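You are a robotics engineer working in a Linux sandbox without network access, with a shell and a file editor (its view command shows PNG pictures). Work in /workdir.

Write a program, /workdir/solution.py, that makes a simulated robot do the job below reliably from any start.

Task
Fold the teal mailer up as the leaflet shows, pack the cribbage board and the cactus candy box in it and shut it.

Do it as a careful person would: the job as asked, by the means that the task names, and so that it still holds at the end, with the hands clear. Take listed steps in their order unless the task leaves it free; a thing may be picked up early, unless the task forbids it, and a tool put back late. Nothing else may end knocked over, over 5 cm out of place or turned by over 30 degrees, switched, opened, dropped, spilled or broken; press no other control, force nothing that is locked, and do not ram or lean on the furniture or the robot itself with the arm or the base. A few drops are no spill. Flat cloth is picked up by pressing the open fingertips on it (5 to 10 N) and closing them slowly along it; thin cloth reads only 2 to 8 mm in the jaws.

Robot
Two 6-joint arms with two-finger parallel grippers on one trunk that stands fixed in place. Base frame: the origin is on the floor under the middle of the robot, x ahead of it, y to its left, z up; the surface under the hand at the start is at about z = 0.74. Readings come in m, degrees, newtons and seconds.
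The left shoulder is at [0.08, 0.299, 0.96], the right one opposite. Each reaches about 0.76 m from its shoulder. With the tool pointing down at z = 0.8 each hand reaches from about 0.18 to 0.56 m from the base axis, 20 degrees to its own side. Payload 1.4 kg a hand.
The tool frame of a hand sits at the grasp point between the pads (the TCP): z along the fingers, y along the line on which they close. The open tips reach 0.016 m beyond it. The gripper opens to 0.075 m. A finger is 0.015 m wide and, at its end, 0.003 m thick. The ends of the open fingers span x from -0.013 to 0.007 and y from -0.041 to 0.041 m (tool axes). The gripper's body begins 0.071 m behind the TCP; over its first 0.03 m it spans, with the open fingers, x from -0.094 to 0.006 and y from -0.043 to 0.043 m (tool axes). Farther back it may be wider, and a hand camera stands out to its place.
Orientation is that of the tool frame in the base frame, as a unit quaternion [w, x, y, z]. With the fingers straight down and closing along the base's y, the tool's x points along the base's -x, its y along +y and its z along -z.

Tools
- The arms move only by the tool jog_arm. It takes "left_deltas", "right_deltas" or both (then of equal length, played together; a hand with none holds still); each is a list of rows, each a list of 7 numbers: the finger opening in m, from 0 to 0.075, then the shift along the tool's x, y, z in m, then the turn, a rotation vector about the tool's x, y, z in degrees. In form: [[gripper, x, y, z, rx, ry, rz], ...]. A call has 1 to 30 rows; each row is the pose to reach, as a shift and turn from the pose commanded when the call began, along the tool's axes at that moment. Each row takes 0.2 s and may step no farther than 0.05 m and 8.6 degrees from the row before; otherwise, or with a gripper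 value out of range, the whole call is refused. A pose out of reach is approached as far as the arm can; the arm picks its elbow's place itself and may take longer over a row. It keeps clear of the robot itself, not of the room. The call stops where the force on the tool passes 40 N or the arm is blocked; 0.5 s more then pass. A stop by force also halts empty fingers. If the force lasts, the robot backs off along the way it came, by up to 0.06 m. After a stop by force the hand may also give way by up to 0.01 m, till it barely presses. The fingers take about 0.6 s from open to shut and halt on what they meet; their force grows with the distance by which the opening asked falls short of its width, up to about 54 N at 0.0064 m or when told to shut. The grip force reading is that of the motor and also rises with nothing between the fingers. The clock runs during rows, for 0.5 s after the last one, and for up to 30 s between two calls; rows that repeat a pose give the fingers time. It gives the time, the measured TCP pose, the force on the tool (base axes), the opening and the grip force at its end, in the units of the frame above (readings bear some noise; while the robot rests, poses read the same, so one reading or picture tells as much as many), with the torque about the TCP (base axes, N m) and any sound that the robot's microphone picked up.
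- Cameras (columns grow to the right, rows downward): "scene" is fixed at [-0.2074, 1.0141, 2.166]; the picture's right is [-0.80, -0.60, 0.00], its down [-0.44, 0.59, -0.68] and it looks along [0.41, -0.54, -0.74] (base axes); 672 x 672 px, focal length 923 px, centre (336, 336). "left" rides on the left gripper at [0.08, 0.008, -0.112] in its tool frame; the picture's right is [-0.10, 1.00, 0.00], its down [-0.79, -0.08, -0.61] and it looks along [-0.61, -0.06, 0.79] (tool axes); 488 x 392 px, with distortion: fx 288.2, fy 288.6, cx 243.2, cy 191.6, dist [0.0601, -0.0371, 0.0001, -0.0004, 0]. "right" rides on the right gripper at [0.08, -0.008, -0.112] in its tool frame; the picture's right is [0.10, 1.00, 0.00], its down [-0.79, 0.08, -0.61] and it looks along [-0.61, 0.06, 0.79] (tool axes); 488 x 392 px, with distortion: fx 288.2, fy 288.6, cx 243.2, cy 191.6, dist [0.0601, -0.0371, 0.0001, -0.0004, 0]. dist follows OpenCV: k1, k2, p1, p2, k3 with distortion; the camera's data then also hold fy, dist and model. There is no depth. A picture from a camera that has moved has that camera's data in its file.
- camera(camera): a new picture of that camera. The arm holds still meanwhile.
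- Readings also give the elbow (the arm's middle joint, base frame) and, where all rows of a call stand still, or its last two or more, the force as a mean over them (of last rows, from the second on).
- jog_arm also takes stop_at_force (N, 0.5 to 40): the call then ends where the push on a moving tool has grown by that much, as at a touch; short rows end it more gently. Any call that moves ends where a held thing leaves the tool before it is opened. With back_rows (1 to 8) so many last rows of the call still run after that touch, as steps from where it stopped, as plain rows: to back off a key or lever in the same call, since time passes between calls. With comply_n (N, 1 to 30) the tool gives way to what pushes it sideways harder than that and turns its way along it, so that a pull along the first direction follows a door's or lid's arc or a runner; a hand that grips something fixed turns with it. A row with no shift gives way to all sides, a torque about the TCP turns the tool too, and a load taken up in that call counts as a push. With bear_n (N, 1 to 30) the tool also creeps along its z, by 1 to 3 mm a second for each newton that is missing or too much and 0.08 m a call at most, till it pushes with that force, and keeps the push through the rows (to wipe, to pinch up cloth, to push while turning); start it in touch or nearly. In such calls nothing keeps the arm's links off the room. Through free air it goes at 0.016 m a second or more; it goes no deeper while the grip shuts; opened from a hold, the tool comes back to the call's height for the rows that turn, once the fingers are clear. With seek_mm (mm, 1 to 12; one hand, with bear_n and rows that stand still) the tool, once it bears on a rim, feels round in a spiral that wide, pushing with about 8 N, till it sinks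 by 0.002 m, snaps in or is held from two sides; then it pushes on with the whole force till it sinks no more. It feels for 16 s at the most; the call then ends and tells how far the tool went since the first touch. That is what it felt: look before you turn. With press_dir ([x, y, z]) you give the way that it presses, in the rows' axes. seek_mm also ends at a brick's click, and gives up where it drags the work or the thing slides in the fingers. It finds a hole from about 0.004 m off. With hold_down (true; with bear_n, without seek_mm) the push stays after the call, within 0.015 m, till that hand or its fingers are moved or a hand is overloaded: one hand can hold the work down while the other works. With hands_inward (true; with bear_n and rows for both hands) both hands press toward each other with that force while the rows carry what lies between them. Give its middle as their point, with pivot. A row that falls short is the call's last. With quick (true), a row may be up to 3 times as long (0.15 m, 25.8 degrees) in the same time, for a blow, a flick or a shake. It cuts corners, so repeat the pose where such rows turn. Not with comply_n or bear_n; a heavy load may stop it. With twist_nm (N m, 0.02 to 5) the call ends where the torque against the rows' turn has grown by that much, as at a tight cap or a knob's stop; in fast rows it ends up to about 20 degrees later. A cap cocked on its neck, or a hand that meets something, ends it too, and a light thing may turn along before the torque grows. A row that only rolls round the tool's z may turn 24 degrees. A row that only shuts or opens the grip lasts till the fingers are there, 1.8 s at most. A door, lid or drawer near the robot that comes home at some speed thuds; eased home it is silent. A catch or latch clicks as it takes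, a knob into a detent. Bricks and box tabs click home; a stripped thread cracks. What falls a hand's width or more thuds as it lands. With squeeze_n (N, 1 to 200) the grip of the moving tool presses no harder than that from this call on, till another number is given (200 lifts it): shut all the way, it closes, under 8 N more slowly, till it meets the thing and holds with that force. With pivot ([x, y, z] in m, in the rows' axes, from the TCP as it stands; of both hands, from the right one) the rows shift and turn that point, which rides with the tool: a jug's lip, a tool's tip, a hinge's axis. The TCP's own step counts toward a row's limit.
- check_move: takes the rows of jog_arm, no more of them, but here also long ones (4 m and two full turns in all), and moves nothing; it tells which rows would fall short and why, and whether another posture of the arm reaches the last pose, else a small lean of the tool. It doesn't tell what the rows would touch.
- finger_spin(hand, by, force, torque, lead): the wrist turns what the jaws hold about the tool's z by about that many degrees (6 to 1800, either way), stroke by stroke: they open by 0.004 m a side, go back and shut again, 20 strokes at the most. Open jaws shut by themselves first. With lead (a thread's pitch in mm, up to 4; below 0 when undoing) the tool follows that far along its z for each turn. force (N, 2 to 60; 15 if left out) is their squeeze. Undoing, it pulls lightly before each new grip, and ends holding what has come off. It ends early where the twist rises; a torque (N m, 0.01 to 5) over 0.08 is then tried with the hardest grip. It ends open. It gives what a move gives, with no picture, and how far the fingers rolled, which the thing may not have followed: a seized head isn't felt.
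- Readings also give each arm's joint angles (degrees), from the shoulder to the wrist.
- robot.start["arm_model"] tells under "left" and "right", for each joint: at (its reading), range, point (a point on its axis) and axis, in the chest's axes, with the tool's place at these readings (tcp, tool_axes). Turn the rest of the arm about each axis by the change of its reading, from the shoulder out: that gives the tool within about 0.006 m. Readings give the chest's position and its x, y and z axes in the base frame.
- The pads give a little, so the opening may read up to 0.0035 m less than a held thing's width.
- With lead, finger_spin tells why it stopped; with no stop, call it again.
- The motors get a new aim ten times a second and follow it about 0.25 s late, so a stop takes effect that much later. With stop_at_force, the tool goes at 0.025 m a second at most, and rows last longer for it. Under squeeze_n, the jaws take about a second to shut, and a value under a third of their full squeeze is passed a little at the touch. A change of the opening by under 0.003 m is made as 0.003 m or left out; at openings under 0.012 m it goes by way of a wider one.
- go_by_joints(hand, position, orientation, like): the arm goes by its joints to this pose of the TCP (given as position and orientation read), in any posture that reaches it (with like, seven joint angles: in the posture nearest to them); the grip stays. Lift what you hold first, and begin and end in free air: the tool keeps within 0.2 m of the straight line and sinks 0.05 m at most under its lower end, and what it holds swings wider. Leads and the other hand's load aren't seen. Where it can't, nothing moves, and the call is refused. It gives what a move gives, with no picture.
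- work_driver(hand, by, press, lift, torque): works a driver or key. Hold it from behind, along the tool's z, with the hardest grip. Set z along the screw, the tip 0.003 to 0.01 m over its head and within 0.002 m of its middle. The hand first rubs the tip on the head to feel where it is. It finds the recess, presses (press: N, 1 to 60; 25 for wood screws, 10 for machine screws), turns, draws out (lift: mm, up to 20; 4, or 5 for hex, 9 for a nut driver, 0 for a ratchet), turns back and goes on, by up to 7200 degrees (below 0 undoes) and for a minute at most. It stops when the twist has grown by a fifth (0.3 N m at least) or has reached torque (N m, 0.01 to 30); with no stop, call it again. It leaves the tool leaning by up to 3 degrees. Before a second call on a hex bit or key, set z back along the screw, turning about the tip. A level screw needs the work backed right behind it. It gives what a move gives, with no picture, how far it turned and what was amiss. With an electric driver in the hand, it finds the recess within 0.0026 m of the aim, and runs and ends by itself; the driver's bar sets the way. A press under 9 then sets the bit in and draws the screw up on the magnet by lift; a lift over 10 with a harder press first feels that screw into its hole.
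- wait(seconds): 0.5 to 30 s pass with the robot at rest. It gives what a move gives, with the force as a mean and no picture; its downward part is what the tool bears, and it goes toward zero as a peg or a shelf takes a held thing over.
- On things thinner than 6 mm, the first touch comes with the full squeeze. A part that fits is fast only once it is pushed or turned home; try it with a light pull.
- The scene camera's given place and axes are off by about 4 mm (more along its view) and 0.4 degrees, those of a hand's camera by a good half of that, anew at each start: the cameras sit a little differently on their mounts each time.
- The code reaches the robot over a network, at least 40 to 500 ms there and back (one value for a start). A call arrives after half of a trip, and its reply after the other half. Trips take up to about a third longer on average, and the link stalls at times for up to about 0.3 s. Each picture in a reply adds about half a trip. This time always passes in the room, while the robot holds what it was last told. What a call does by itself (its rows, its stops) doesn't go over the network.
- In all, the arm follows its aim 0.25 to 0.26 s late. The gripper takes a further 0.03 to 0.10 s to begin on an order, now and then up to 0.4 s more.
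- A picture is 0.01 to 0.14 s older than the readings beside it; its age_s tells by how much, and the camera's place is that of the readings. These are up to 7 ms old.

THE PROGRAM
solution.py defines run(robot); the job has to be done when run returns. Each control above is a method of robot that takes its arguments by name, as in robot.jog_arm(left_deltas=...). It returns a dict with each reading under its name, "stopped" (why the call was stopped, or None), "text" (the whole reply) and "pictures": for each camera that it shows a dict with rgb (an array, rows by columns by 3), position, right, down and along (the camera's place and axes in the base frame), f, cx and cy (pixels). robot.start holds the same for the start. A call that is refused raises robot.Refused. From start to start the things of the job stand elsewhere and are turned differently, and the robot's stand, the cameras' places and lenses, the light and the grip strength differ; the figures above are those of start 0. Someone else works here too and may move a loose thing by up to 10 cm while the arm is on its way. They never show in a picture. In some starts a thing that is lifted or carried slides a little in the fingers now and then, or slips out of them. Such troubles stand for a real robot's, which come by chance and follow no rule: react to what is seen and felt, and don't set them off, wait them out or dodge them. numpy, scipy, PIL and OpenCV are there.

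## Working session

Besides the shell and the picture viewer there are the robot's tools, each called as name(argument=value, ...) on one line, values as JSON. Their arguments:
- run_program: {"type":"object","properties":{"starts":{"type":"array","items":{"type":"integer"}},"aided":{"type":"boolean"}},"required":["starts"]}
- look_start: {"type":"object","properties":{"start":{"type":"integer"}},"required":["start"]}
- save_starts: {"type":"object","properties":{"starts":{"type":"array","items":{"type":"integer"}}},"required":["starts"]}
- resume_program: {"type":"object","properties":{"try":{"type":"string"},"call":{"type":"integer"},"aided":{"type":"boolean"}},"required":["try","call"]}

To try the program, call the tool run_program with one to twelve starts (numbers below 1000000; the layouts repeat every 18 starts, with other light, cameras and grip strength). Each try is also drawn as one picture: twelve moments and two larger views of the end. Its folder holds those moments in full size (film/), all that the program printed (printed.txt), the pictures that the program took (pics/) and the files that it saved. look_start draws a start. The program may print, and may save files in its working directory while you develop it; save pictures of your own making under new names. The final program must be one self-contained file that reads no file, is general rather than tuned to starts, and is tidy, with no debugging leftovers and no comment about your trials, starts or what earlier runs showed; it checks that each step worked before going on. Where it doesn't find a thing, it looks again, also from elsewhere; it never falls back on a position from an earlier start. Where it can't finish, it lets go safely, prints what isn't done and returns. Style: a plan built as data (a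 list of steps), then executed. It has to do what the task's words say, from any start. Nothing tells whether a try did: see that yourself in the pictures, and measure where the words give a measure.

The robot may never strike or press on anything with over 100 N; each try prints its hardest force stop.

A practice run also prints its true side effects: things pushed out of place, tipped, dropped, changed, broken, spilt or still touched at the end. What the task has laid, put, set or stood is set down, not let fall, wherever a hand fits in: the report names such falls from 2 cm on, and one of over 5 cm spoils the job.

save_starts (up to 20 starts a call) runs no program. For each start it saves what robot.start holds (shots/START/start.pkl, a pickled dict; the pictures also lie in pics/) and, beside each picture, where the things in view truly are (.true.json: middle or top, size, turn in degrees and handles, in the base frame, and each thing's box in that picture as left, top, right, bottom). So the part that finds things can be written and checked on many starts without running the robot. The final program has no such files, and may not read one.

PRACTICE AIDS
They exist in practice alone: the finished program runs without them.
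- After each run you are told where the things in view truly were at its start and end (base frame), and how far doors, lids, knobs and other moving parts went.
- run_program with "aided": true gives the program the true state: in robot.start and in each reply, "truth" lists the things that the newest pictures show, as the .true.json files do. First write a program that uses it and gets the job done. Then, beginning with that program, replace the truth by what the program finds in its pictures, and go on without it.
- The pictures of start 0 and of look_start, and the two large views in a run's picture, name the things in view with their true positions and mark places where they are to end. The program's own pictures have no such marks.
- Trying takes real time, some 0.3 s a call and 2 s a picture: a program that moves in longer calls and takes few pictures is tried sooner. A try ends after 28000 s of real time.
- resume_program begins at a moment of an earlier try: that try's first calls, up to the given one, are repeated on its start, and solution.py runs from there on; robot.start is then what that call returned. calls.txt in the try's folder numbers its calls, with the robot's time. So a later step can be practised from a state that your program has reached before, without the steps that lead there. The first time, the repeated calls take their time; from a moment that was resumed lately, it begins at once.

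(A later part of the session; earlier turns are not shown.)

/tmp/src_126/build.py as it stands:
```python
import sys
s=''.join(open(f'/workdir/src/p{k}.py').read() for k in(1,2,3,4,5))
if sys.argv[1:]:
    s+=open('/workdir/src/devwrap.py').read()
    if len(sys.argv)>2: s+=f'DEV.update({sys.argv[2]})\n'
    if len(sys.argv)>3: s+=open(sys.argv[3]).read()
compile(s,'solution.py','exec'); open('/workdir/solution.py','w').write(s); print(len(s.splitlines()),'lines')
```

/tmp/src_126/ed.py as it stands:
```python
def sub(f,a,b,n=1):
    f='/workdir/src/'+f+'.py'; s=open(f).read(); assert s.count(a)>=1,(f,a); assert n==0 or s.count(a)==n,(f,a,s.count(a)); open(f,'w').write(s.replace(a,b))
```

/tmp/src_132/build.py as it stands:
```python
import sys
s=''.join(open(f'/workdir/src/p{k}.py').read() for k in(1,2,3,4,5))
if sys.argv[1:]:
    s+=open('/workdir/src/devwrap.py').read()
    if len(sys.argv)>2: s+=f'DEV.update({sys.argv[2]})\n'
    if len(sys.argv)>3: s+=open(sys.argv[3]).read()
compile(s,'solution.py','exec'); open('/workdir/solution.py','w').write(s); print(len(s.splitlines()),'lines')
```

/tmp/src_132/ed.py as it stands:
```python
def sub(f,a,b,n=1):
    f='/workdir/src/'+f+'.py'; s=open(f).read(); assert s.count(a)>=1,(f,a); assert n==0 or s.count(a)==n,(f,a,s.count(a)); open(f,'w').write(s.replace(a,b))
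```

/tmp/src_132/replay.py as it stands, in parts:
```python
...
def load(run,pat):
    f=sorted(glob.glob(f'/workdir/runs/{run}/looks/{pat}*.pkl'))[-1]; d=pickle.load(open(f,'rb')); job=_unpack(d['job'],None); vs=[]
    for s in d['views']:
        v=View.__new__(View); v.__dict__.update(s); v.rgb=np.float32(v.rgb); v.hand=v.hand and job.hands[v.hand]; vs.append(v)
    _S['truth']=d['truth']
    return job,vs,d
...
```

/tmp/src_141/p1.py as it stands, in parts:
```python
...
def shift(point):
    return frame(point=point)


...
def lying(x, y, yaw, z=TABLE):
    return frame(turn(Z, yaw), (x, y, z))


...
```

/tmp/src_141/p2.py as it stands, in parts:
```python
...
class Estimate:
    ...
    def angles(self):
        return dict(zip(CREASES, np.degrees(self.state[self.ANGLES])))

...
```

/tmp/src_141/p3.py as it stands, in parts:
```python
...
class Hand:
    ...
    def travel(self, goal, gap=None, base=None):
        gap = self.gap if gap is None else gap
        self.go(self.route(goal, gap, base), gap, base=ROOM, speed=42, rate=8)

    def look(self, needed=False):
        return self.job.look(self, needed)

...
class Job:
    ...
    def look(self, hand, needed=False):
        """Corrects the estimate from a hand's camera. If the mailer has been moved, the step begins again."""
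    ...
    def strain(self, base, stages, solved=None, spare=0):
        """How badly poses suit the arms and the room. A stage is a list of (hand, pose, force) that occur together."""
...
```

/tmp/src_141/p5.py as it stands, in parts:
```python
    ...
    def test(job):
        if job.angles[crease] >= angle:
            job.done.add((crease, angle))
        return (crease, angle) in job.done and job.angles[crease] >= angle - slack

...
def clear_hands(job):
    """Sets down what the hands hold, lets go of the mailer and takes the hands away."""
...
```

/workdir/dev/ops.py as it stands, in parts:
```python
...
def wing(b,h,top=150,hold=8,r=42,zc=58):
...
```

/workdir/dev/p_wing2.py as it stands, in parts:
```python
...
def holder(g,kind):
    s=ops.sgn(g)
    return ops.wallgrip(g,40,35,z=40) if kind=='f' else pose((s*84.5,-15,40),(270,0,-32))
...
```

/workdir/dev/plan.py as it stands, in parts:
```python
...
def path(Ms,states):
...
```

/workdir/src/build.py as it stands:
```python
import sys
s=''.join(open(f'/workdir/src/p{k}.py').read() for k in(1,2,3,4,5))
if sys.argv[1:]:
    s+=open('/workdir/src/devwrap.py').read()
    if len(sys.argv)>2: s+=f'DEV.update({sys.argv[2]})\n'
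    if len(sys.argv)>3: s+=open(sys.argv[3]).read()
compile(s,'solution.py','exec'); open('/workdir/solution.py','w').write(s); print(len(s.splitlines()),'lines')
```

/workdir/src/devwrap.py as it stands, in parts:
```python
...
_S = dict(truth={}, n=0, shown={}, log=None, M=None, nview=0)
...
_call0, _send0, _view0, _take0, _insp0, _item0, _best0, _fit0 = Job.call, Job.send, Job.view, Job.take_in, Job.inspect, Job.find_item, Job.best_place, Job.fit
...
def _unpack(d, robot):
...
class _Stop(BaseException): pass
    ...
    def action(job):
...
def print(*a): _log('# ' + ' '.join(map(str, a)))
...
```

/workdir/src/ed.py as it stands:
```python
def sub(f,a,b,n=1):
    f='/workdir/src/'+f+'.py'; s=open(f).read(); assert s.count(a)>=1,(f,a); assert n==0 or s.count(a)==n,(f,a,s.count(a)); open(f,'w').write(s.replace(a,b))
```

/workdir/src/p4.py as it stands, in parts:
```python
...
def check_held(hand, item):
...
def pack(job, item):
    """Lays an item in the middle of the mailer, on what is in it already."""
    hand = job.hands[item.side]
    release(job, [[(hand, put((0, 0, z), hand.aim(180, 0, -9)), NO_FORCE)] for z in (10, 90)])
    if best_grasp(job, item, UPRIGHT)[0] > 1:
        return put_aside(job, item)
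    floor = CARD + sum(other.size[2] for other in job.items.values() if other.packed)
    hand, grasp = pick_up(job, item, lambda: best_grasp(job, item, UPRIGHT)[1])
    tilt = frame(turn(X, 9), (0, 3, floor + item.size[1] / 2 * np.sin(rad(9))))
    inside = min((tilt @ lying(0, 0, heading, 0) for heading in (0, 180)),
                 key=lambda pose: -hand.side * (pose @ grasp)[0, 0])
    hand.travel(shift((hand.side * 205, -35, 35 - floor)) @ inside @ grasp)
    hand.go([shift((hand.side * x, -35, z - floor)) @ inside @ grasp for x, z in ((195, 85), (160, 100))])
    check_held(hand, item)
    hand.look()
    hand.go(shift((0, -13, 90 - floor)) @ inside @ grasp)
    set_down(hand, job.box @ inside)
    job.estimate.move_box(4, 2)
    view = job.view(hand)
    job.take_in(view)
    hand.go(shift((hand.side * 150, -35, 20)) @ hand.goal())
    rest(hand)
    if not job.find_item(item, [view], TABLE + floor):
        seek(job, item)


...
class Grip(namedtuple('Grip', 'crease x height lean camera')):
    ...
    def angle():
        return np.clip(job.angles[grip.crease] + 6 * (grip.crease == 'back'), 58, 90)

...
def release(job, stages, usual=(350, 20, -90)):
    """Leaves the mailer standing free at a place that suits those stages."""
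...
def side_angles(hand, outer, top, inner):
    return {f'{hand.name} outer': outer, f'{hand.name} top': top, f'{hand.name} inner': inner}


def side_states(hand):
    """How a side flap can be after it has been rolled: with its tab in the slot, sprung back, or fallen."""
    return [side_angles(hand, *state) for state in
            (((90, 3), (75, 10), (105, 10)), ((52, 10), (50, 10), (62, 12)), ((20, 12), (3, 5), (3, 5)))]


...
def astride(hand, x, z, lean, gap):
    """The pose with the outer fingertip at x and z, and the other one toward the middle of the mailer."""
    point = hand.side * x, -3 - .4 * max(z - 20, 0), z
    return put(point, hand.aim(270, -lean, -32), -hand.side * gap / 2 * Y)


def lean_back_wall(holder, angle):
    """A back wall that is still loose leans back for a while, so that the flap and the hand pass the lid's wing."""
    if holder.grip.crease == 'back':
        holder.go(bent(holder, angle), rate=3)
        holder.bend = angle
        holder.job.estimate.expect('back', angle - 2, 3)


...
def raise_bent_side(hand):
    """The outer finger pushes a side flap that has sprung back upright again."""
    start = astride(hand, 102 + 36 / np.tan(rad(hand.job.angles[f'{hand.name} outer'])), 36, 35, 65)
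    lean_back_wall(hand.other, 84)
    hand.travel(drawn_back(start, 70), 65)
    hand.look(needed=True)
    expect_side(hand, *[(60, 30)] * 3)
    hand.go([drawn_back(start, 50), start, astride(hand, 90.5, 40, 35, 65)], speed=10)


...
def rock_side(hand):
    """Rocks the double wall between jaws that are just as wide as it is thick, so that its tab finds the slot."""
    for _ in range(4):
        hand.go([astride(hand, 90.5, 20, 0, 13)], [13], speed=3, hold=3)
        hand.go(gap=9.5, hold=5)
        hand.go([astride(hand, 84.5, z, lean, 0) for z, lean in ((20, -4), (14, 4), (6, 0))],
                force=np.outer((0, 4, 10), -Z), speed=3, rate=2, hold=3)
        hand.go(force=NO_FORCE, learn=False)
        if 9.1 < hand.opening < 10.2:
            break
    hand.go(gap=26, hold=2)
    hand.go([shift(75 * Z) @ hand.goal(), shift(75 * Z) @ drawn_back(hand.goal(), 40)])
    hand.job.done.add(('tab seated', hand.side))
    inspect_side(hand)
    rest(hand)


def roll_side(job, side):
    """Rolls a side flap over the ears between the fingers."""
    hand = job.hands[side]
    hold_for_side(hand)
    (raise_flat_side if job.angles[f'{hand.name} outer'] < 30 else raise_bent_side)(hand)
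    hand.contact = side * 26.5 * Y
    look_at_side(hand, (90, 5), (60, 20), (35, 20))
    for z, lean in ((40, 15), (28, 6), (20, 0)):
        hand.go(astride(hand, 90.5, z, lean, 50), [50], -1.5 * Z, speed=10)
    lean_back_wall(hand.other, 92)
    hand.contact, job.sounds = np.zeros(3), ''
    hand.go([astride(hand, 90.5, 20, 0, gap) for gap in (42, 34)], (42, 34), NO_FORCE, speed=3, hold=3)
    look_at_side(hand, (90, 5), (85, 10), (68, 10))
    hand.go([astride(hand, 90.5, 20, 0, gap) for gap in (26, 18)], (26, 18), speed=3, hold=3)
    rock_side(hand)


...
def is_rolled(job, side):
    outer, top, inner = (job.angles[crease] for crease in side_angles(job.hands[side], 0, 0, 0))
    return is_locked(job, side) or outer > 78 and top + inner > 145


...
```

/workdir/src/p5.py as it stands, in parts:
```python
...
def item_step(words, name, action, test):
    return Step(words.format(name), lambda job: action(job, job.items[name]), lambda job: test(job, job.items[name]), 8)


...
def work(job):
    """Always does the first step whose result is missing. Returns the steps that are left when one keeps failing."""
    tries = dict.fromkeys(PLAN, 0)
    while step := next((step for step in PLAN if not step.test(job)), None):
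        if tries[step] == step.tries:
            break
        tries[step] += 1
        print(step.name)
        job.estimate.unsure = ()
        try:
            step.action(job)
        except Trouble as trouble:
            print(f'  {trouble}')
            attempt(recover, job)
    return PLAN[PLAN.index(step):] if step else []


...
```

View /workdir/pics/m.png

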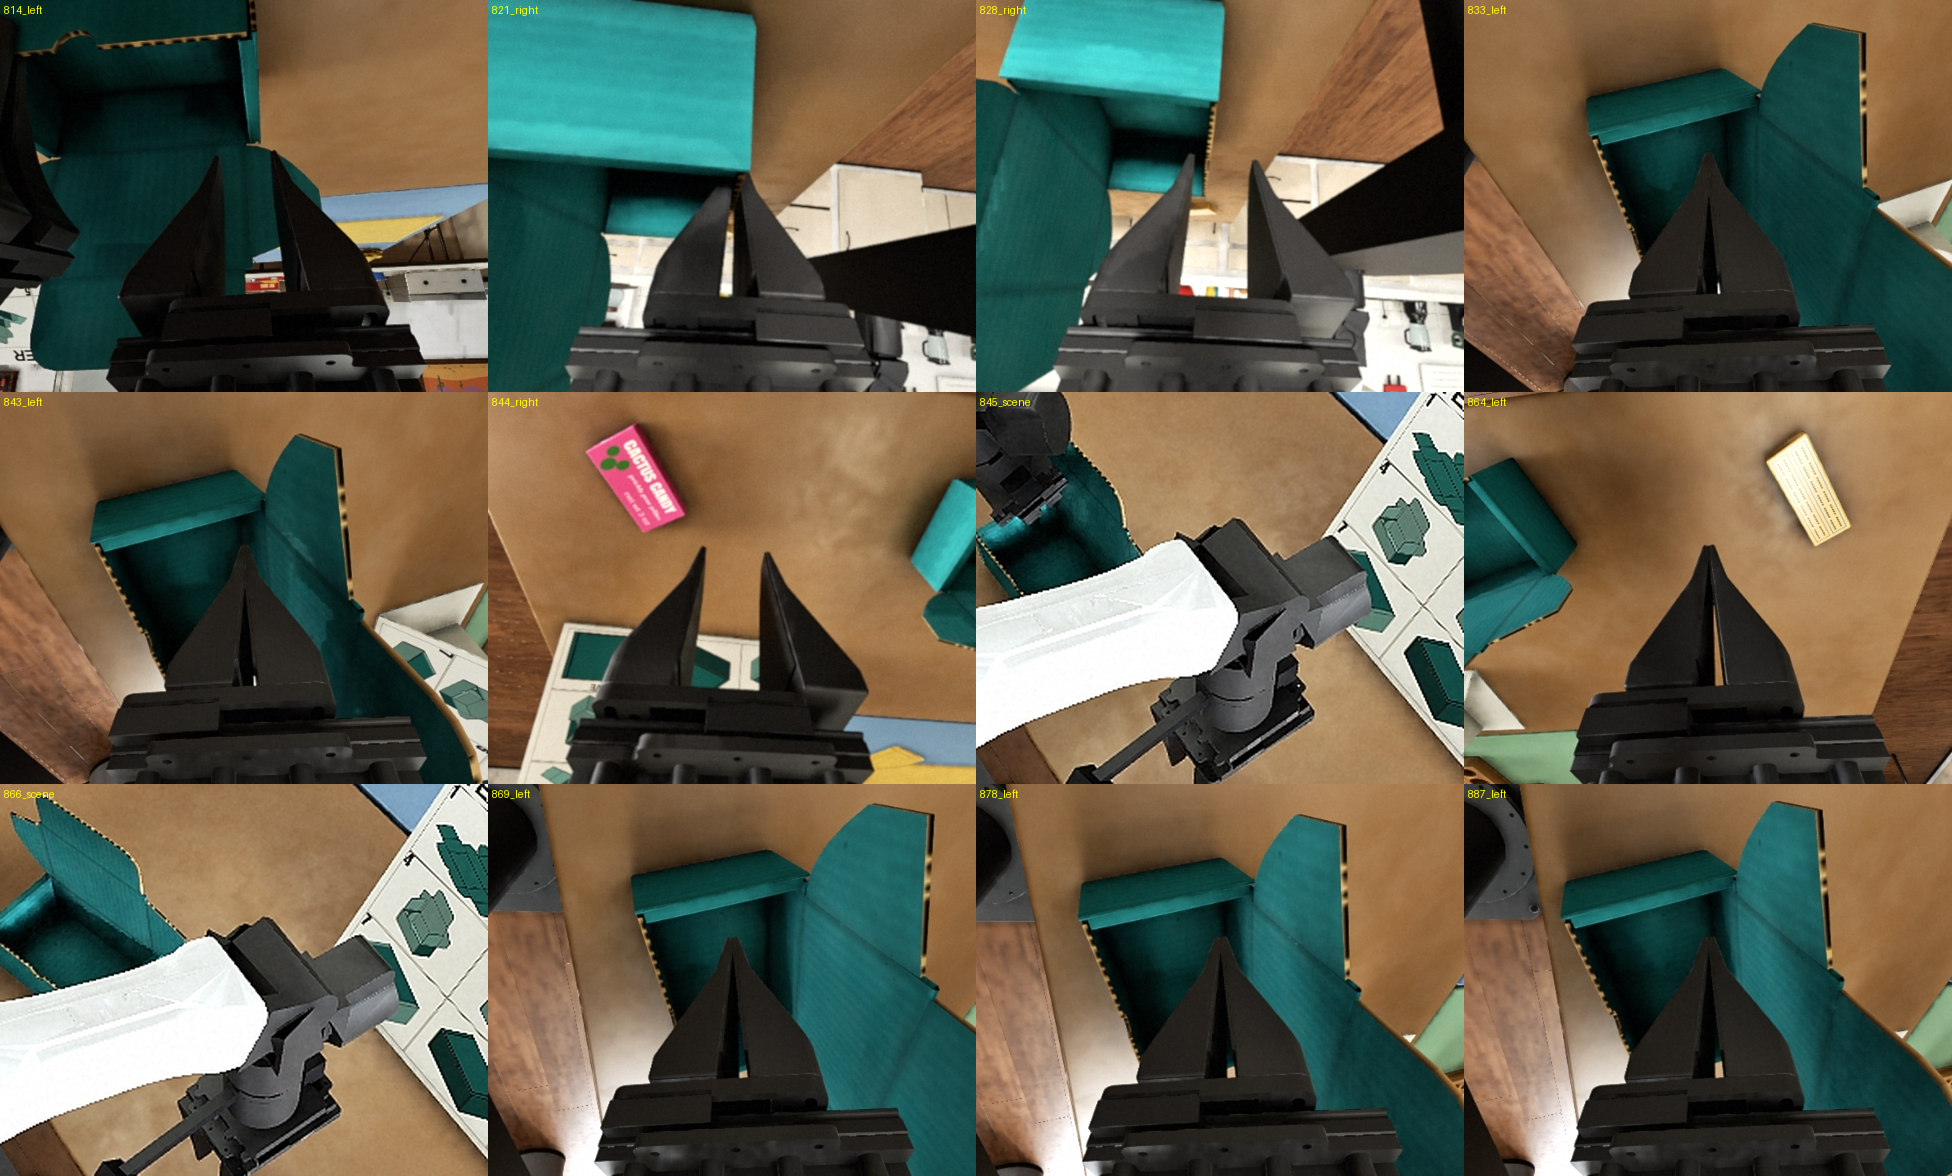

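```bash
cd /workdir; cat > /tmp/e.py <<'E'
exec(open('/workdir/src/ed.py').read())
sub('p4','''    hand = job.hands[item.side]
    release(job, [[(hand, put((0, 0, z), hand.aim(180, 0, -9)), NO_FORCE)] for z in (10, 90)])
''','''    hand = job.hands[item.side]
    way_in = np.array([(205, -35, 35), (195, -35, 85), (160, -35, 100), (0, -13, 90)]) * (hand.side, 1, 1)
    release(job, [[(hand, put(point + 12 * Z, hand.aim(180, 0, -9)), NO_FORCE)] for point in (*way_in, 0 * Z)])
''')
sub('p4','''    hand.travel(shift((hand.side * 205, -35, 35 - floor)) @ inside @ grasp)
    hand.go([shift((hand.side * x, -35, z - floor)) @ inside @ grasp for x, z in ((195, 85), (160, 100))])
    check_held(hand, item)
    hand.look()
    hand.go(shift((0, -13, 90 - floor)) @ inside @ grasp)
''','''    beside, *rising, above = (shift(point - floor * Z) @ inside @ grasp for point in way_in)
    hand.travel(beside)
    hand.go(rising)
    check_held(hand, item)
    hand.look()
    hand.go(above)
''')
sub('p4','''    """Rocks the double wall between jaws that are just as wide as it is thick, so that its tab finds the slot."""
    for _ in range(4):
        hand.go([astride''','''    """Rocks the double wall between jaws that are just as wide as it is thick, so that its tab finds the slot.

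    A loose back wall is kept just short of upright, where it neither pinches the double wall nor props it with its ear.
    """
    for back in 89, 86.5, 88, 87:
        lean_back_wall(hand.other, back)
        hand.go([astride''')
sub('p4','''        if 9.1 < hand.opening < 10.2:
            break
    hand.go(gap=26, hold=2)
''','''        if 'click' in hand.job.sounds:
            break
    hand.go(gap=26, hold=2)
    lean_back_wall(hand.other, 90)
''')
sub('p4','lean_back_wall(hand.other, 92)','lean_back_wall(hand.other, 89)')
sub('p4','''    """A back wall that is still loose leans back for a while, so that the flap and the hand pass the lid's wing."""
    if holder.grip.crease == 'back':''','''    """Sets a back wall that is still loose to an angle. Leant back, it lets the flap and the hand pass the wing."""
    if holder.grip.crease == 'back' and holder.bend != angle:''')
sub('p4','''    start = astride(hand, 102 + 36 / np.tan(rad(hand.job.angles[f'{hand.name} outer'])), 36, 35, 65)''',
'''    start = astride(hand, 102 + 36 / np.tan(rad(max(hand.job.angles[f'{hand.name} outer'], 28))), 36, 35, 65)''')
sub('p4','''    (raise_flat_side if job.angles[f'{hand.name} outer'] < 30 else raise_bent_side)(hand)
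''','''    outer, top, inner = side_now(hand)
    (raise_flat_side if outer < 30 and top + inner < 45 else raise_bent_side)(hand)
''')
sub('p4','''def side_states(hand):''','''def side_now(hand):
    return [hand.job.angles[crease] for crease in side_angles(hand, 0, 0, 0)]


def side_states(hand):''')
sub('p4','''    outer, top, inner = (job.angles[crease] for crease in side_angles(job.hands[side], 0, 0, 0))
''','''    outer, top, inner = side_now(job.hands[side])
''')
sub('p4','''max(hand.job.angles[f'{hand.name} outer'], 28)''','''max(side_now(hand)[0], 28)''')
sub('p5','''    return Step(words.format(name), lambda job: action(job, job.items[name]), lambda job: test(job, job.items[name]), 8)''',
'''    return Step(words.format(name), lambda job: action(job, job.items[name]), lambda job: test(job, job.items[name]),
                12)''')
E
python3 /tmp/e.py; python3 src/build.py dev "halt=8"; cat > /tmp/pk.py <<'E'
import sys,pickle,glob
sys.path.insert(0,'/workdir'); import solution as S, numpy as np
S._S['log']=open('/dev/null','w')
for ck in ('000618.6_22345','000705.0_22341'):
  job=S._unpack(pickle.load(open(glob.glob('/workdir/ck2/'+ck+'*')[0],'rb')),None)
  print('front',job.room.front,'stand',job.room.stand)
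  for berth in 0,15:
    job.room.berth=berth
    for hand in job.hands.values():
        way_in=np.array([(205,-35,35),(195,-35,85),(160,-35,100),(0,-13,90)])*(hand.side,1,1)
        st=[[(hand,S.put(p+12*S.Z,hand.aim(180,0,-9)),S.NO_FORCE)] for p in (*way_in,0*S.Z)]
        print(berth,hand.name,[(p,round(job.strain(S.lying(*p),st),2)) for p in ((315,42,-73),(350,20,-90),(340,30,-90),(345,30,-82),(345,30,-98),(330,30,-90),(380,30,-90))],S._best0(job,(350,20,-90),st))
E
python3 /tmp/pk.py; grep -h "== pack the crib" runs/13[89]*/log.txt | sed -E 's/.*(box\[[^]]*\]).*/\1/' | uniq | tr '\n' ' '
```

```text
2562 lines
front 155 stand [ 465. -120.]
0 left [((315, 42, -73), np.float64(0.88)), ((350, 20, -90), np.float64(0.0)), ((340, 30, -90), np.float64(0.0)), ((345, 30, -82), np.float64(0.0)), ((345, 30, -98), np.float64(0.0)), ((330, 30, -90), np.float64(0.0)), ((380, 30, -90), np.float64(0.0))] [350.  20. -90.]
0 right [((315, 42, -73), np.float64(0.0)), ((350, 20, -90), np.float64(0.0)), ((340, 30, -90), np.float64(0.0)), ((345, 30, -82), np.float64(0.0)), ((345, 30, -98), np.float64(0.0)), ((330, 30, -90), np.float64(0.0)), ((380, 30, -90), np.float64(0.0))] [350.  20. -90.]
15 left [((315, 42, -73), np.float64(3.64)), ((350, 20, -90), np.float64(0.0)), ((340, 30, -90), np.float64(0.0)), ((345, 30, -82), np.float64(0.0)), ((345, 30, -98), np.float64(0.0)), ((330, 30, -90), np.float64(0.0)), ((380, 30, -90), np.float64(0.0))] [350.  20. -90.]
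15 right [((315, 42, -73), np.float64(0.0)), ((350, 20, -90), np.float64(0.0)), ((340, 30, -90), np.float64(0.0)), ((345, 30, -82), np.float64(0.0)), ((345, 30, -98), np.float64(0.0)), ((330, 30, -90), np.float64(0.0)), ((380, 30, -90), np.float64(0.0))] [350.  20. -90.]
front 275 stand [ 580. -215.]
0 left [((315, 42, -73), np.float64(0.89)), ((350, 20, -90), np.float64(0.0)), ((340, 30, -90), np.float64(0.0)), ((345, 30, -82), np.float64(0.0)), ((345, 30, -98), np.float64(0.0)), ((330, 30, -90), np.float64(0.0)), ((380, 30, -90), np.float64(0.0))] [350.  20. -90.]
0 right [((315, 42, -73), np.float64(0.0)), ((350, 20, -90), np.float64(0.0)), ((340, 30, -90), np.float64(0.0)), ((345, 30, -82), np.float64(0.0)), ((345, 30, -98), np.float64(0.0)), ((330, 30, -90), np.float64(0.0)), ((380, 30, -90), np.float64(0.0))] [350.  20. -90.]
15 left [((315, 42, -73), np.float64(3.64)), ((350, 20, -90), np.float64(0.0)), ((340, 30, -90), np.float64(0.0)), ((345, 30, -82), np.float64(0.0)), ((345, 30, -98), np.float64(0.0)), ((330, 30, -90), np.float64(0.0)), ((380, 30, -90), np.float64(0.0))] [350.  20. -90.]
15 right [((315, 42, -73), np.float64(0.0)), ((350, 20, -90), np.float64(0.0)), ((340, 30, -90), np.float64(0.0)), ((345, 30, -82), np.float64(0.0)), ((345, 30, -98), np.float64(0.0)), ((330, 30, -90), np.float64(0.0)), ((380, 30, -90), np.float64(0.0))] [350.  20. -90.]
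box[334 40 -85] box[326 42 -82] box[341 32 -84] box[331 41 -86] box[333 33 -86] box[333 36 -84] box[329 37 -83] box[325 42 -84] box[324 44 -85] box[337 34 -84] box[341 32 -86] 
```

```bash
cd /workdir; cat > /tmp/e.py <<'E'
exec(open('/workdir/src/ed.py').read())
sub('p5','''        try:
            step.action(job)
''','''        try:
            if tries[step] % 3 == 0 and (job.left.grip or job.right.grip):
                clear_hands(job)
            step.action(job)
''')
sub('p5','''    """Always does the first step whose result is missing. Returns the steps that are left when one keeps failing."""
''','''    """Always does the first step whose result is missing. Returns the steps that are left when one keeps failing.

    Every third try at a step begins with a new hold on the mailer.
    """
''')
E
python3 /tmp/e.py; python3 src/build.py dev "halt=4, stop='fold the left back ear in'"; awk 'length>120{print FILENAME": "FNR}' src/p?.py
```

```text
2567 lines
```

resume_program(try="143_start208", call=738, aided=true)

```text
start 208: the program ran to its end; ended at 1482 s after 542 calls; force stops 0; side effects: none; picture: runs/147_start208/film.png
truly, at the start (base frame, m): teal mailer middle [0.47, 0.033, 0.741], turned 47.0 degrees; cribbage board middle [0.316, 0.357, 0.748], turned -155.0 degrees; teal mailer inside top [0.467, 0.036, 0.743], turned 47.0 degrees; cactus candy box middle [0.323, -0.207, 0.749], turned 82.0 degrees; teal mailer left inner wall middle [0.342, -0.105, 0.741], turned to -0.0 degrees (shut 90.0, open 0.0); teal mailer left wall top middle [0.365, -0.08, 0.741], turned to -0.0 degrees (shut 90.0, open 0.0); teal mailer left outer wall middle [0.388, -0.055, 0.741], turned to -0.0 degrees (shut 90.0, open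 0.0); teal mailer left back ear middle [0.337, 0.01, 0.741], turned to 0.0 degrees (shut 90.0, open 0.0); teal mailer left front ear middle [0.457, -0.101, 0.741], turned to -0.0 degrees (shut 90.0, open 0.0); teal mailer left lid wing middle [0.281, 0.071, 0.741], turned to 0.0 degrees (shut 90.0, open 0.0); teal mailer front wall middle [0.53, -0.023, 0.741], turned to 0.0 degrees (shut 90.0, open 0.0); teal mailer back wall middle [0.408, 0.09, 0.741], turned to -0.0 degrees (shut 90.0, open 0.0); mailer leaflet middle [0.579, -0.329, 0.873], turned -84.0 degrees; teal mailer lid middle [0.349, 0.145, 0.741], turned to -0.0 degrees (shut 90.0, open 0.0); teal mailer tuck flap middle [0.291, 0.198, 0.741], turned to -0.0 degrees (shut 90.0, open 0.0); teal mailer right back ear middle [0.482, 0.168, 0.741], turned to 0.0 degrees (shut 90.0, open 0.0)
truly, at the end (base frame, m): teal mailer middle [0.411, 0.05, 0.741], turned -100.0 degrees; cribbage board middle [0.338, 0.409, 0.748], turned 180.0 degrees; cactus candy box middle [0.306, -0.41, 0.749], turned -1.0 degrees; teal mailer left front ear middle [0.374, 0.166, 0.771], turned to -0.5 degrees (shut 90.0, open 0.0); teal mailer left inner wall middle [0.445, 0.236, 0.743], turned to 1.1 degrees (shut 90.0, open 0.0); teal mailer left wall top middle [0.439, 0.202, 0.742], turned to 1.1 degrees (shut 90.0, open 0.0); teal mailer left lid wing middle [0.498, 0.136, 0.853], turned to 0.6 degrees (shut 90.0, open 0.0); teal mailer left outer wall middle [0.433, 0.168, 0.742], turned to 0.3 degrees (shut 90.0, open 0.0); teal mailer right inner wall middle [0.387, -0.082, 0.786], turned to 62.4 degrees (shut 90.0, open 0.0); teal mailer right wall top middle [0.384, -0.099, 0.758], turned to 52.1 degrees (shut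 90.0, open 0.0); teal mailer left back ear middle [0.485, 0.146, 0.771], turned to 1.6 degrees (shut 90.0, open 0.0); mailer leaflet middle [0.579, -0.329, 0.873], turned -84.0 degrees; teal mailer front wall middle [0.354, 0.06, 0.772], turned to 78.4 degrees (shut 90.0, open 0.0); teal mailer right lid wing middle [0.461, -0.061, 0.853], turned to 2.7 degrees (shut 90.0, open 0.0); teal mailer right outer wall middle [0.389, -0.067, 0.748], turned to 12.1 degrees (shut 90.0, open 0.0); teal mailer right front ear middle [0.361, -0.027, 0.775], turned to 90.1 degrees (shut 90.0, open 0.0)
truly, parts that move: teal mailer left inner wall turns from 90 (shut) to 0 (open) degrees: -0 at the start, -0 to 1.6 on the way, 1.1 at the end; teal mailer left wall top turns from 90 (shut) to 0 (open) degrees: -0 at the start, -0 to 3.3 on the way, 1.1 at the end; teal mailer left outer wall turns from 90 (shut) to 0 (open) degrees: -0 at the start, -0 to 2.8 on the way, 0.3 at the end; teal mailer left back ear turns from 90 (shut) to 0 (open) degrees: 0 at the start, -2.8 to 16.1 on the way, 1.6 at the end; teal mailer left front ear turns from 90 (shut) to 0 (open) degrees: -0 at the start, -0.9 to -0 on the way, -0.5 at the end; teal mailer left lid wing turns from 90 (shut) to 0 (open) degrees: 0 at the start, 0 to 1 on the way, 0.6 at the end; teal mailer front wall turns from 90 (shut) to 0 (open) degrees: 0 at the start, 0 to 90.4 on the way, 78.4 at the end; teal mailer back wall turns from 90 (shut) to 0 (open) degrees: -0 at the start, -0 to 91.5 on the way, 80.6 at the end
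not done: roll the right side wall over
box[408 52 -100] err[-3 2 -0] fr=78 ba=80 lfe=-3 li=2 rfe=88 rbe=87 ro=9(12) rt=3(52) ri=3(62) rw=3
```

```bash
cd /workdir; ./sm 147; W=175 ./lg 147_start208 738 850 | grep -v "held thing" | grep -v take_hold | head -64
```

```text
147_start208 t=1482 real=740 cpu=129 rRsw738 b764 b777 pRt830 rRsw837 pRt914 rRsw933 [!991 the finger has missed the side flap] +1011 pRt1111 rRsw1118 [!1149 the finger has missed the side flap] +1169 b1195 b1208 pRt1261 E1280
741 LOOK l 95/117 l[-1 0 -3] box[404 50 -101] err[-4 1 0] fr=82 ba=81 lbe=8(3) li=2 rfe=77(88) rbe=83(85) ro=12 rt=38(55) ri=82(65) rw=3
  place [404 79 -102] usual (380, 50, -88) strain 0.00
751 carry |l[-40 48 -4] e[0 -3 -4] F[-1 1 1] g2.2/51 
753 carry |l[-66 44 -4] e[1 -2 -4] F[0 1 1] g2.2/51 M[408 71 -100 0] ba=89 lbe=-2
754 LOOK l 48/52 l[-1 3 1] box[406 75 -99] err[-2 4 1] fr=82 ba=89 lbe=8(-2) rfe=77(88) rbe=83(85) ro=12 rt=38(55) ri=82(65) rw=3
756 station |l[-41 48 -5] e[0 -3 -6] F[1 1 4] g2.2/50 
758 lean_back_wall |l[-41 48 -6] e[0 -4 -6] F[1 -2 3] g2.2/51 M[409 74 -100 0] ba=83
760 raise_bent_side |r[180 -50 103] e[-1 0 2] F[-1 1 0] g65.0/0 
761 LOOK r 176/208 r[2 6 0] box[404 76 -99] err[-5 2 1] fr=82 ba=82 lbe=8(-2) rfe=77(88) rbe=83(85) ro=12 rt=39(55) ri=82(65) rw=3
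763 raise_bent_side |r[61 -12 60] e[-3 4 2] F[0 -1 1] g65.0/0 fr=82 rfe=94 rbe=93 ro=20 rt=70 ri=82
764 LOOK r BAD 72/152 r[0 0 0] box[404 76 -99] err[-5 2 1] fr=82 ba=82 lbe=8(-1) rfe=77(94) rbe=83(92) ro=90(20) rt=60(70) ri=35(82) rw=3
766 LOOK rls 170/308 l[10 -3 0] r[10 -4 0] box[405 78 -100] err[-4 4 0] fr=85(82) ba=83 lfe=-5(-1) lbe=8(-1) rfe=77(94) rbe=83(92) ro=90(20) rt=60(70) ri=35(82) rw=3
768 roll_side |r[45 -18 48] e[5 -4 -4] F[0 -1 1] g49.9/0 rbe=88 ro=9 rt=60 ri=71
770 roll_side |r[43 -12 29] e[4 -4 -4] F[2 -1 0] g49.9/0 rt=56 ri=67
772 roll_side |r[42 -7 17] e[3 -4 -3] F[1 -1 0] g49.9/0 ro=12
774 lean_back_wall |l[-41 49 -5] e[-2 -1 -7] F[-1 1 4] g2.2/52 ba=88
776 roll_side |r[74 -3 19] e[1 0 -1] F[-1 0 0] g33.8/0 
777 LOOK r BAD 31/63 r[0 0 0] box[405 78 -100] err[-4 4 1] fr=85(81) ba=87 lfe=-5(-1) lbe=8(-1) rfe=77(92) rbe=83(87) ro=90(12) rt=85(56) ri=68(65) rw=3
779 LOOK rls 121/207 l[7 -4 0] r[8 -1 0] box[405 80 -100] err[-4 6 1] fr=81 ba=89 lfe=-4(-1) lbe=8(-1) rfe=77(92) rbe=83(87) ro=86(12) rt=85(56) ri=68(65) rw=3
781 roll_side |r[80 -5 20] e[-1 -2 0] F[-1 0 0] g17.6/0 rfe=97
783 rock_side |r[84 -3 21] e[0 0 1] F[-1 0 0] g12.6/0 
785 rock_side |r[84 -4 21] e[0 -1 1] F[-1 1 0] g9.2/0 
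787 rock_side |r[93 -13 4] e[9 -10 -2] F[2 -1 10] g9.0/0 ro=4
789 rock_side |r[88 -7 7] e[4 -4 1] F[1 -1 1] g9.2/0 ro=12
791 lean_back_wall |l[-39 48 -5] e[-2 -3 -7] F[1 -1 3] g2.2/51 ba=86 rfe=93
793 rock_side |r[82 -3 20] e[-2 0 0] F[-1 0 -1] g14.2/0 rfe=96
795 rock_side |r[82 -4 21] e[-2 -1 1] F[1 1 -1] g10.3/0 
797 rock_side |r[92 -13 4] e[8 -10 -2] F[1 -2 10] g10.1/0 ro=4 rt=54
799 rock_side |r[86 -5 9] e[1 -2 3] F[1 0 1] g10.3/0 rfe=94 ro=12
801 lean_back_wall |l[-40 49 -5] e[-3 -1 -6] F[0 1 4] g2.2/51 
803 rock_side |r[82 -3 20] e[-2 0 0] F[-1 0 0] g13.1/0 
805 rock_side |r[83 -3 20] e[-1 0 0] F[0 0 0] g10.3/0 rfe=97
807 rock_side |r[92 -12 4] e[8 -9 -2] F[1 -3 12] g10.1/0 ro=4 ri=64
809 rock_side |r[86 -5 8] e[1 -2 2] F[2 -1 0] g10.3/0 rfe=94 ro=12
811 lean_back_wall |l[-40 48 -5] e[-2 -3 -7] F[1 -1 4] g2.2/51 
813 rock_side |r[83 -4 19] e[-1 -1 -1] F[1 0 -1] g13.1/0 fr=79
815 rock_side |r[83 -3 21] e[-1 0 1] F[0 0 -1] g10.3/0 rfe=97
817 rock_side |r[93 -12 4] e[8 -9 -2] F[0 -1 10] g10.3/0 ro=2
819 rock_side |r[85 -5 8] e[1 -2 2] F[0 -1 1] g10.3/0 rfe=93 ro=12
821 rock_side |r[84 -4 8] e[0 -1 2] F[0 0 1] g26.3/0 
823 lean_back_wall |l[-41 49 -5] e[-4 -1 -7] F[1 2 3] g2.2/51 ba=89
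825 rock_side |r[86 -22 116] e[1 2 1] F[-1 1 -1] g26.3/0 
828 LOOK rls 212/298 l[1 0 0] r[-4 -1 -1] box[406 79 -100] err[-3 4 0] fr=78 ba=88 lfe=-3 lbe=9(-2) rfe=82(90) rbe=80(88) ro=96(11) rt=75(52) ri=105(62) rw=0
  inspect ro90>96 rt75>75 ri105>105 209/297 | ro52>33 rt50>45 ri62>59 216/326 | ro20>11 rt3>3 ri3>3 237/391
830 rest |r[403 -48 190] e[0 0 0] F[-1 2 1] g26.3/0 
== press the right tab home | call 830 t=945 real=136 cpu=19 chk=23 | box[406 79 -100] err[-3 3 0] fr=78 ba=88 lfe=-3 lbe=9(-2) rfe=82(90) rbe=80(88) ro=96(11) rt=75(52) ri=10
832 press_tab |r[79 0 107] e[-1 0 2] F[0 0 1] 
835 LOOK rls 193/281 l[0 0 0] r[-2 -1 2] box[406 79 -100] err[-3 3 0] fr=78 ba=89 lfe=-3 lbe=9(-2) rbe=80(88) ro=34(11) rt=48(52) ri=58(62) rw=3
  inspect ro90>92 rt75>75 ri105>105 203/329 | ro52>34 rt50>48 ri62>59 198/263 | ro20>15 rt3>3 ri3>3 238/356
837 rest |r[402 -48 190] e[-1 0 0] F[-1 1 0] 
== roll the right side wall over | call 837 t=961 real=157 cpu=25 chk=29 | box[406 79 -100] err[-3 3 0] fr=78 ba=89 lfe=-3 lbe=9(-2) rbe=80(88) ro=34(11) rt=48(52) ri=58(62) r
  place [406 62 -102] usual (380, 50, -88) strain 0.00
839 carry |l[-38 49 -3] e[-2 -1 -5] F[1 1 1] g2.2/50 
841 carry |l[-20 54 -3] e[-2 -1 -5] F[0 -2 1] g2.2/51 M[405 67 -107 0] lbe=4
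842 LOOK l 44/47 l[-2 -2 0] box[399 67 -107] err[-6 0 0] fr=78 ba=90 lbe=9(4) rbe=80(88) ro=34(11) rt=48(52) ri=58(62) rw=3
844 station |l[-42 54 -5] e[-3 -1 -7] F[-1 0 4] g2.2/51 
846 lean_back_wall |l[-42 53 -5] e[-3 -2 -7] F[2 -1 4] g2.2/51 ba=84
848 raise_bent_side |r[166 -47 102] e[0 2 1] F[0 1 0] g65.0/0 
849 LOOK r 215/239 r[2 -1 -2] box[399 68 -107] err[-6 1 0] fr=78 ba=84 lbe=2 rfe=87(90) rbe=88 ro=12 rt=49(52) ri=65(62) rw=4
```

```bash
cd /workdir; cat > /tmp/e.py <<'E'
exec(open('/workdir/src/ed.py').read())
sub('p4','''    outer, top, inner = side_now(hand)
    (raise_flat_side if outer < 30 and top + inner < 45 else raise_bent_side)(hand)
''','''    (raise_flat_side if side_now(hand)[0] < 30 else raise_bent_side)(hand)
''')
sub('p4','max(side_now(hand)[0], 28)','min(side_now(hand)[0], 52)')
E
python3 /tmp/e.py; python3 src/build.py dev "halt=6, stop='fold the left back ear in'"; for r in 138_start103 138_start114 138_start116 139_start134 139_start152 139_start122; do grep -h "== roll the right" runs/$r/log.txt | head -1 | cut -c1-60; done
```

```text
2566 lines
== roll the right side wall over | call 597 t=668 real=429 c
== roll the right side wall over | call 393 t=492 real=318 c
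== roll the right side wall over | call 630 t=801 real=599 c
== roll the right side wall over | call 417 t=577 real=408 c
== roll the right side wall over | call 396 t=456 real=350 c
== roll the right side wall over | call 408 t=512 real=375 c
```

resume_program(try="138_start114", call=396, aided=true)

```text
start 114: the program ran to its end; ended at 640 s after 121 calls; force stops 0; side effects: prize box left back ear is still touched; picture: runs/148_start114/film.png
truly, at the start (base frame, m): teal mailer middle [0.421, 0.165, 0.741], turned -108.0 degrees; cribbage board middle [0.591, 0.437, 0.748], turned -14.0 degrees; teal mailer inside top [0.425, 0.164, 0.743], turned -108.0 degrees; cactus candy box middle [0.407, -0.287, 0.749], turned 177.0 degrees; mailer leaflet middle [0.645, -0.3, 0.873], turned -84.0 degrees; teal mailer left front ear middle [0.376, 0.293, 0.741], turned to -0.0 degrees (shut 90.0, open 0.0); teal mailer left inner wall middle [0.479, 0.345, 0.741], turned to -0.0 degrees (shut 90.0, open 0.0); teal mailer left wall top middle [0.468, 0.313, 0.741], turned to -0.0 degrees (shut 90.0, open 0.0); teal mailer left outer wall middle [0.458, 0.28, 0.741], turned to -0.0 degrees (shut 90.0, open 0.0); teal mailer front wall middle [0.343, 0.191, 0.741], turned to 0.0 degrees (shut 90.0, open 0.0)
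truly, at the end (base frame, m): teal mailer middle [0.375, 0.059, 0.742], turned -91.0 degrees; cribbage board middle [0.329, 0.404, 0.748], turned 0.0 degrees; teal mailer inside top [0.379, 0.059, 0.743], turned -91.0 degrees; cactus candy box middle [0.329, -0.406, 0.749], turned 180.0 degrees; teal mailer left back ear middle [0.427, 0.166, 0.771], turned to 3.3 degrees (shut 90.0, open 0.0); teal mailer left lid wing middle [0.427, 0.158, 0.854], turned to 1.0 degrees (shut 90.0, open 0.0); teal mailer left outer wall middle [0.378, 0.179, 0.742], turned to 0.7 degrees (shut 90.0, open 0.0); teal mailer left wall top middle [0.379, 0.214, 0.742], turned to 1.1 degrees (shut 90.0, open 0.0); teal mailer left front ear middle [0.325, 0.168, 0.772], turned to -0.9 degrees (shut 90.0, open 0.0); teal mailer left inner wall middle [0.38, 0.248, 0.744], turned to 0.6 degrees (shut 90.0, open 0.0); teal mailer back wall middle [0.426, 0.058, 0.773], turned to 90.8 degrees (shut 90.0, open 0.0); teal mailer lid middle [0.425, 0.058, 0.855], turned to -0.2 degrees (shut 90.0, open 0.0); teal mailer front wall middle [0.322, 0.061, 0.773], turned to 88.5 degrees (shut 90.0, open 0.0); teal mailer tuck flap middle [0.424, 0.058, 0.932], turned to -0.0 degrees (shut 90.0, open 0.0); teal mailer right inner wall middle [0.373, -0.022, 0.774], turned to 85.9 degrees (shut 90.0, open 0.0); teal mailer right wall top middle [0.373, -0.026, 0.805], turned to 93.5 degrees (shut 90.0, open 0.0)
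truly, parts that move: teal mailer left front ear turns from 90 (shut) to 0 (open) degrees: -0 at the start, -8.1 to -0 on the way, -0.9 at the end; teal mailer left inner wall turns from 90 (shut) to 0 (open) degrees: -0 at the start, -0 to 0.6 on the way, 0.6 at the end; teal mailer left wall top turns from 90 (shut) to 0 (open) degrees: -0 at the start, -0.1 to 5.1 on the way, 1.1 at the end; teal mailer left outer wall turns from 90 (shut) to 0 (open) degrees: -0 at the start, -0 to 2.9 on the way, 0.7 at the end; teal mailer front wall turns from 90 (shut) to 0 (open) degrees: 0 at the start, 0 to 140.4 on the way, 88.5 at the end; teal mailer left back ear turns from 90 (shut) to 0 (open) degrees: 0 at the start, -8 to 8.7 on the way, 3.3 at the end; teal mailer right front ear turns from 90 (shut) to 0 (open) degrees: -0 at the start, -8.1 to 155.2 on the way, 89.4 at the end; teal mailer back wall turns from 90 (shut) to 0 (open) degrees: -0 at the start, -0.1 to 137.9 on the way, 90.8 at the end
stopped
box[378 62 -92] err[3 3 -1] fr=88 ba=89 li=2(-0) lbe=4 rfe=90 rbe=90 ro=89 rt=88(94) ri=91(86)
```

resume_program(try="139_start134", call=417, aided=true)

```text
start 134: the program ran to its end; ended at 717 s after 107 calls; force stops 1, the hardest at 40 N; side effects: prize box left back ear is still touched; picture: runs/149_start134/film.png
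truly, at the start (base frame, m): teal mailer middle [0.293, 0.074, 0.741], turned -88.0 degrees; cribbage board middle [0.526, 0.346, 0.748], turned -117.0 degrees; teal mailer inside top [0.297, 0.074, 0.743], turned -88.0 degrees; cactus candy box middle [0.349, -0.303, 0.749], turned 143.0 degrees; teal mailer right outer wall middle [0.297, -0.046, 0.741], turned to -0.0 degrees (shut 90.0, open 0.0); teal mailer right wall top middle [0.298, -0.081, 0.741], turned to -0.0 degrees (shut 90.0, open 0.0); teal mailer right front ear middle [0.215, -0.037, 0.741], turned to -0.0 degrees (shut 90.0, open 0.0); teal mailer right inner wall middle [0.3, -0.115, 0.741], turned to -0.0 degrees (shut 90.0, open 0.0); teal mailer right back ear middle [0.378, -0.031, 0.741], turned to 0.0 degrees (shut 90.0, open 0.0); teal mailer front wall middle [0.21, 0.071, 0.741], turned to 0.0 degrees (shut 90.0, open 0.0); teal mailer back wall middle [0.376, 0.077, 0.741], turned to -0.0 degrees (shut 90.0, open 0.0); teal mailer right lid wing middle [0.461, -0.02, 0.741], turned to 0.0 degrees (shut 90.0, open 0.0); teal mailer lid middle [0.457, 0.08, 0.741], turned to -0.0 degrees (shut 90.0, open 0.0); teal mailer left front ear middle [0.207, 0.178, 0.741], turned to -0.0 degrees (shut 90.0, open 0.0); teal mailer left outer wall middle [0.288, 0.194, 0.741], turned to -0.0 degrees (shut 90.0, open 0.0); teal mailer left back ear middle [0.37, 0.184, 0.741], turned to 0.0 degrees (shut 90.0, open 0.0)
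truly, at the end (base frame, m): teal mailer middle [0.382, 0.066, 0.742], turned -103.0 degrees; cribbage board middle [0.355, 0.41, 0.748], turned -180.0 degrees; teal mailer inside top [0.386, 0.065, 0.743], turned -103.0 degrees; cactus candy box middle [0.362, -0.41, 0.749], turned -180.0 degrees; teal mailer left back ear middle [0.453, 0.159, 0.772], turned to 8.3 degrees (shut 90.0, open 0.0); teal mailer left outer wall middle [0.409, 0.183, 0.742], turned to 0.6 degrees (shut 90.0, open 0.0); teal mailer left lid wing middle [0.455, 0.152, 0.854], turned to 1.0 degrees (shut 90.0, open 0.0); teal mailer left wall top middle [0.416, 0.217, 0.742], turned to 1.2 degrees (shut 90.0, open 0.0); teal mailer left inner wall middle [0.424, 0.25, 0.744], turned to 1.1 degrees (shut 90.0, open 0.0); teal mailer left front ear middle [0.354, 0.182, 0.772], turned to -0.9 degrees (shut 90.0, open 0.0); teal mailer back wall middle [0.432, 0.054, 0.773], turned to 89.7 degrees (shut 90.0, open 0.0); teal mailer lid middle [0.433, 0.054, 0.854], turned to -0.1 degrees (shut 90.0, open 0.0); teal mailer front wall middle [0.331, 0.077, 0.773], turned to 88.6 degrees (shut 90.0, open 0.0); teal mailer tuck flap middle [0.433, 0.054, 0.932], turned to 0.0 degrees (shut 90.0, open 0.0); teal mailer right inner wall middle [0.364, -0.014, 0.774], turned to 86.4 degrees (shut 90.0, open 0.0); teal mailer right wall top middle [0.363, -0.018, 0.804], turned to 92.9 degrees (shut 90.0, open 0.0)
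truly, parts that move: teal mailer right outer wall turns from 90 (shut) to 0 (open) degrees: -0 at the start, -0.2 to 90.9 on the way, 89.6 at the end; teal mailer right wall top turns from 90 (shut) to 0 (open) degrees: -0 at the start, -0 to 94.1 on the way, 92.9 at the end; teal mailer right front ear turns from 90 (shut) to 0 (open) degrees: -0 at the start, -8.4 to 160.3 on the way, 89.4 at the end; teal mailer right inner wall turns from 90 (shut) to 0 (open) degrees: -0 at the start, -0.1 to 100.8 on the way, 86.4 at the end; teal mailer right back ear turns from 90 (shut) to 0 (open) degrees: 0 at the start, -5.8 to 148.5 on the way, 89.4 at the end; teal mailer front wall turns from 90 (shut) to 0 (open) degrees: 0 at the start, 0 to 140.6 on the way, 88.6 at the end; teal mailer back wall turns from 90 (shut) to 0 (open) degrees: -0 at the start, -0 to 138.6 on the way, 89.7 at the end; teal mailer right lid wing turns from 90 (shut) to 0 (open) degrees: 0 at the start, 0 to 1.1 on the way, 0.8 at the end
stopped
box[379 67 -103] err[-3 1 -0] fr=88 ba=88 li=2 lbe=2(8) rfe=90 rbe=90 ro=89 rt=88(93) ri=91(86)
```

resume_program(try="139_start152", call=396, aided=true)

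```text
start 152: the program ran to its end; ended at 573 s after 115 calls; force stops 0; side effects: prize box left back ear is still touched; picture: runs/150_start152/film.png
truly, at the start (base frame, m): teal mailer middle [0.292, 0.074, 0.741], turned -88.0 degrees; cribbage board middle [0.526, 0.346, 0.748], turned -117.0 degrees; teal mailer inside top [0.296, 0.074, 0.743], turned -88.0 degrees; cactus candy box middle [0.349, -0.303, 0.749], turned 143.0 degrees; teal mailer right wall top middle [0.298, -0.081, 0.741], turned to -0.0 degrees (shut 90.0, open 0.0); teal mailer right outer wall middle [0.297, -0.046, 0.741], turned to -0.0 degrees (shut 90.0, open 0.0); teal mailer right inner wall middle [0.3, -0.115, 0.741], turned to -0.0 degrees (shut 90.0, open 0.0); teal mailer right front ear middle [0.215, -0.037, 0.741], turned to -0.0 degrees (shut 90.0, open 0.0); teal mailer right back ear middle [0.378, -0.03, 0.741], turned to 0.0 degrees (shut 90.0, open 0.0); teal mailer front wall middle [0.21, 0.071, 0.741], turned to 0.0 degrees (shut 90.0, open 0.0); teal mailer back wall middle [0.376, 0.077, 0.741], turned to -0.0 degrees (shut 90.0, open 0.0); teal mailer right lid wing middle [0.461, -0.02, 0.741], turned to 0.0 degrees (shut 90.0, open 0.0); teal mailer lid middle [0.457, 0.08, 0.741], turned to -0.0 degrees (shut 90.0, open 0.0); teal mailer left front ear middle [0.207, 0.178, 0.741], turned to -0.0 degrees (shut 90.0, open 0.0); teal mailer left inner wall middle [0.285, 0.263, 0.741], turned to -0.0 degrees (shut 90.0, open 0.0); teal mailer left outer wall middle [0.288, 0.194, 0.741], turned to -0.0 degrees (shut 90.0, open 0.0)
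truly, at the end (base frame, m): teal mailer middle [0.385, 0.054, 0.742], turned -102.0 degrees; cribbage board middle [0.316, 0.406, 0.748], turned -150.0 degrees; cactus candy box middle [0.328, -0.416, 0.749], turned -179.0 degrees; teal mailer left lid wing middle [0.455, 0.142, 0.854], turned to 1.0 degrees (shut 90.0, open 0.0); teal mailer left outer wall middle [0.409, 0.171, 0.742], turned to 0.7 degrees (shut 90.0, open 0.0); teal mailer left wall top middle [0.416, 0.205, 0.742], turned to 1.1 degrees (shut 90.0, open 0.0); teal mailer left inner wall middle [0.423, 0.239, 0.744], turned to 0.5 degrees (shut 90.0, open 0.0); teal mailer left front ear middle [0.355, 0.17, 0.772], turned to -0.8 degrees (shut 90.0, open 0.0); teal mailer back wall middle [0.436, 0.044, 0.773], turned to 90.3 degrees (shut 90.0, open 0.0); teal mailer lid middle [0.435, 0.044, 0.855], turned to -0.1 degrees (shut 90.0, open 0.0); teal mailer front wall middle [0.334, 0.064, 0.773], turned to 88.6 degrees (shut 90.0, open 0.0); teal mailer tuck flap middle [0.435, 0.044, 0.932], turned to -0.0 degrees (shut 90.0, open 0.0); teal mailer right wall top middle [0.368, -0.03, 0.805], turned to 91.6 degrees (shut 90.0, open 0.0); teal mailer right outer wall middle [0.367, -0.033, 0.774], turned to 89.6 degrees (shut 90.0, open 0.0); teal mailer right lid wing middle [0.415, -0.054, 0.855], turned to 0.2 degrees (shut 90.0, open 0.0); mailer leaflet middle [0.572, -0.36, 0.873], turned -95.0 degrees
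truly, parts that move: teal mailer right wall top turns from 90 (shut) to 0 (open) degrees: -0 at the start, -0.1 to 97.4 on the way, 91.6 at the end; teal mailer right outer wall turns from 90 (shut) to 0 (open) degrees: -0 at the start, -0.8 to 90.7 on the way, 89.6 at the end; teal mailer right inner wall turns from 90 (shut) to 0 (open) degrees: -0 at the start, -0.2 to 109.5 on the way, 87.8 at the end; teal mailer right front ear turns from 90 (shut) to 0 (open) degrees: -0 at the start, -13.5 to 158.7 on the way, 89.4 at the end; teal mailer right back ear turns from 90 (shut) to 0 (open) degrees: 0 at the start, -6.7 to 150.6 on the way, 89.4 at the end; teal mailer front wall turns from 90 (shut) to 0 (open) degrees: 0 at the start, 0 to 142.9 on the way, 88.6 at the end; teal mailer back wall turns from 90 (shut) to 0 (open) degrees: -0 at the start, -0 to 139.2 on the way, 90.3 at the end; teal mailer right lid wing turns from 90 (shut) to 0 (open) degrees: 0 at the start, 0 to 1.1 on the way, 0.2 at the end
stopped
box[389 63 -102] err[4 9 -0] fr=88 ba=89 li=2(-0) lbe=3(6) rfe=90 rbe=90 ro=89 rt=88(92) ri=91(88)
```

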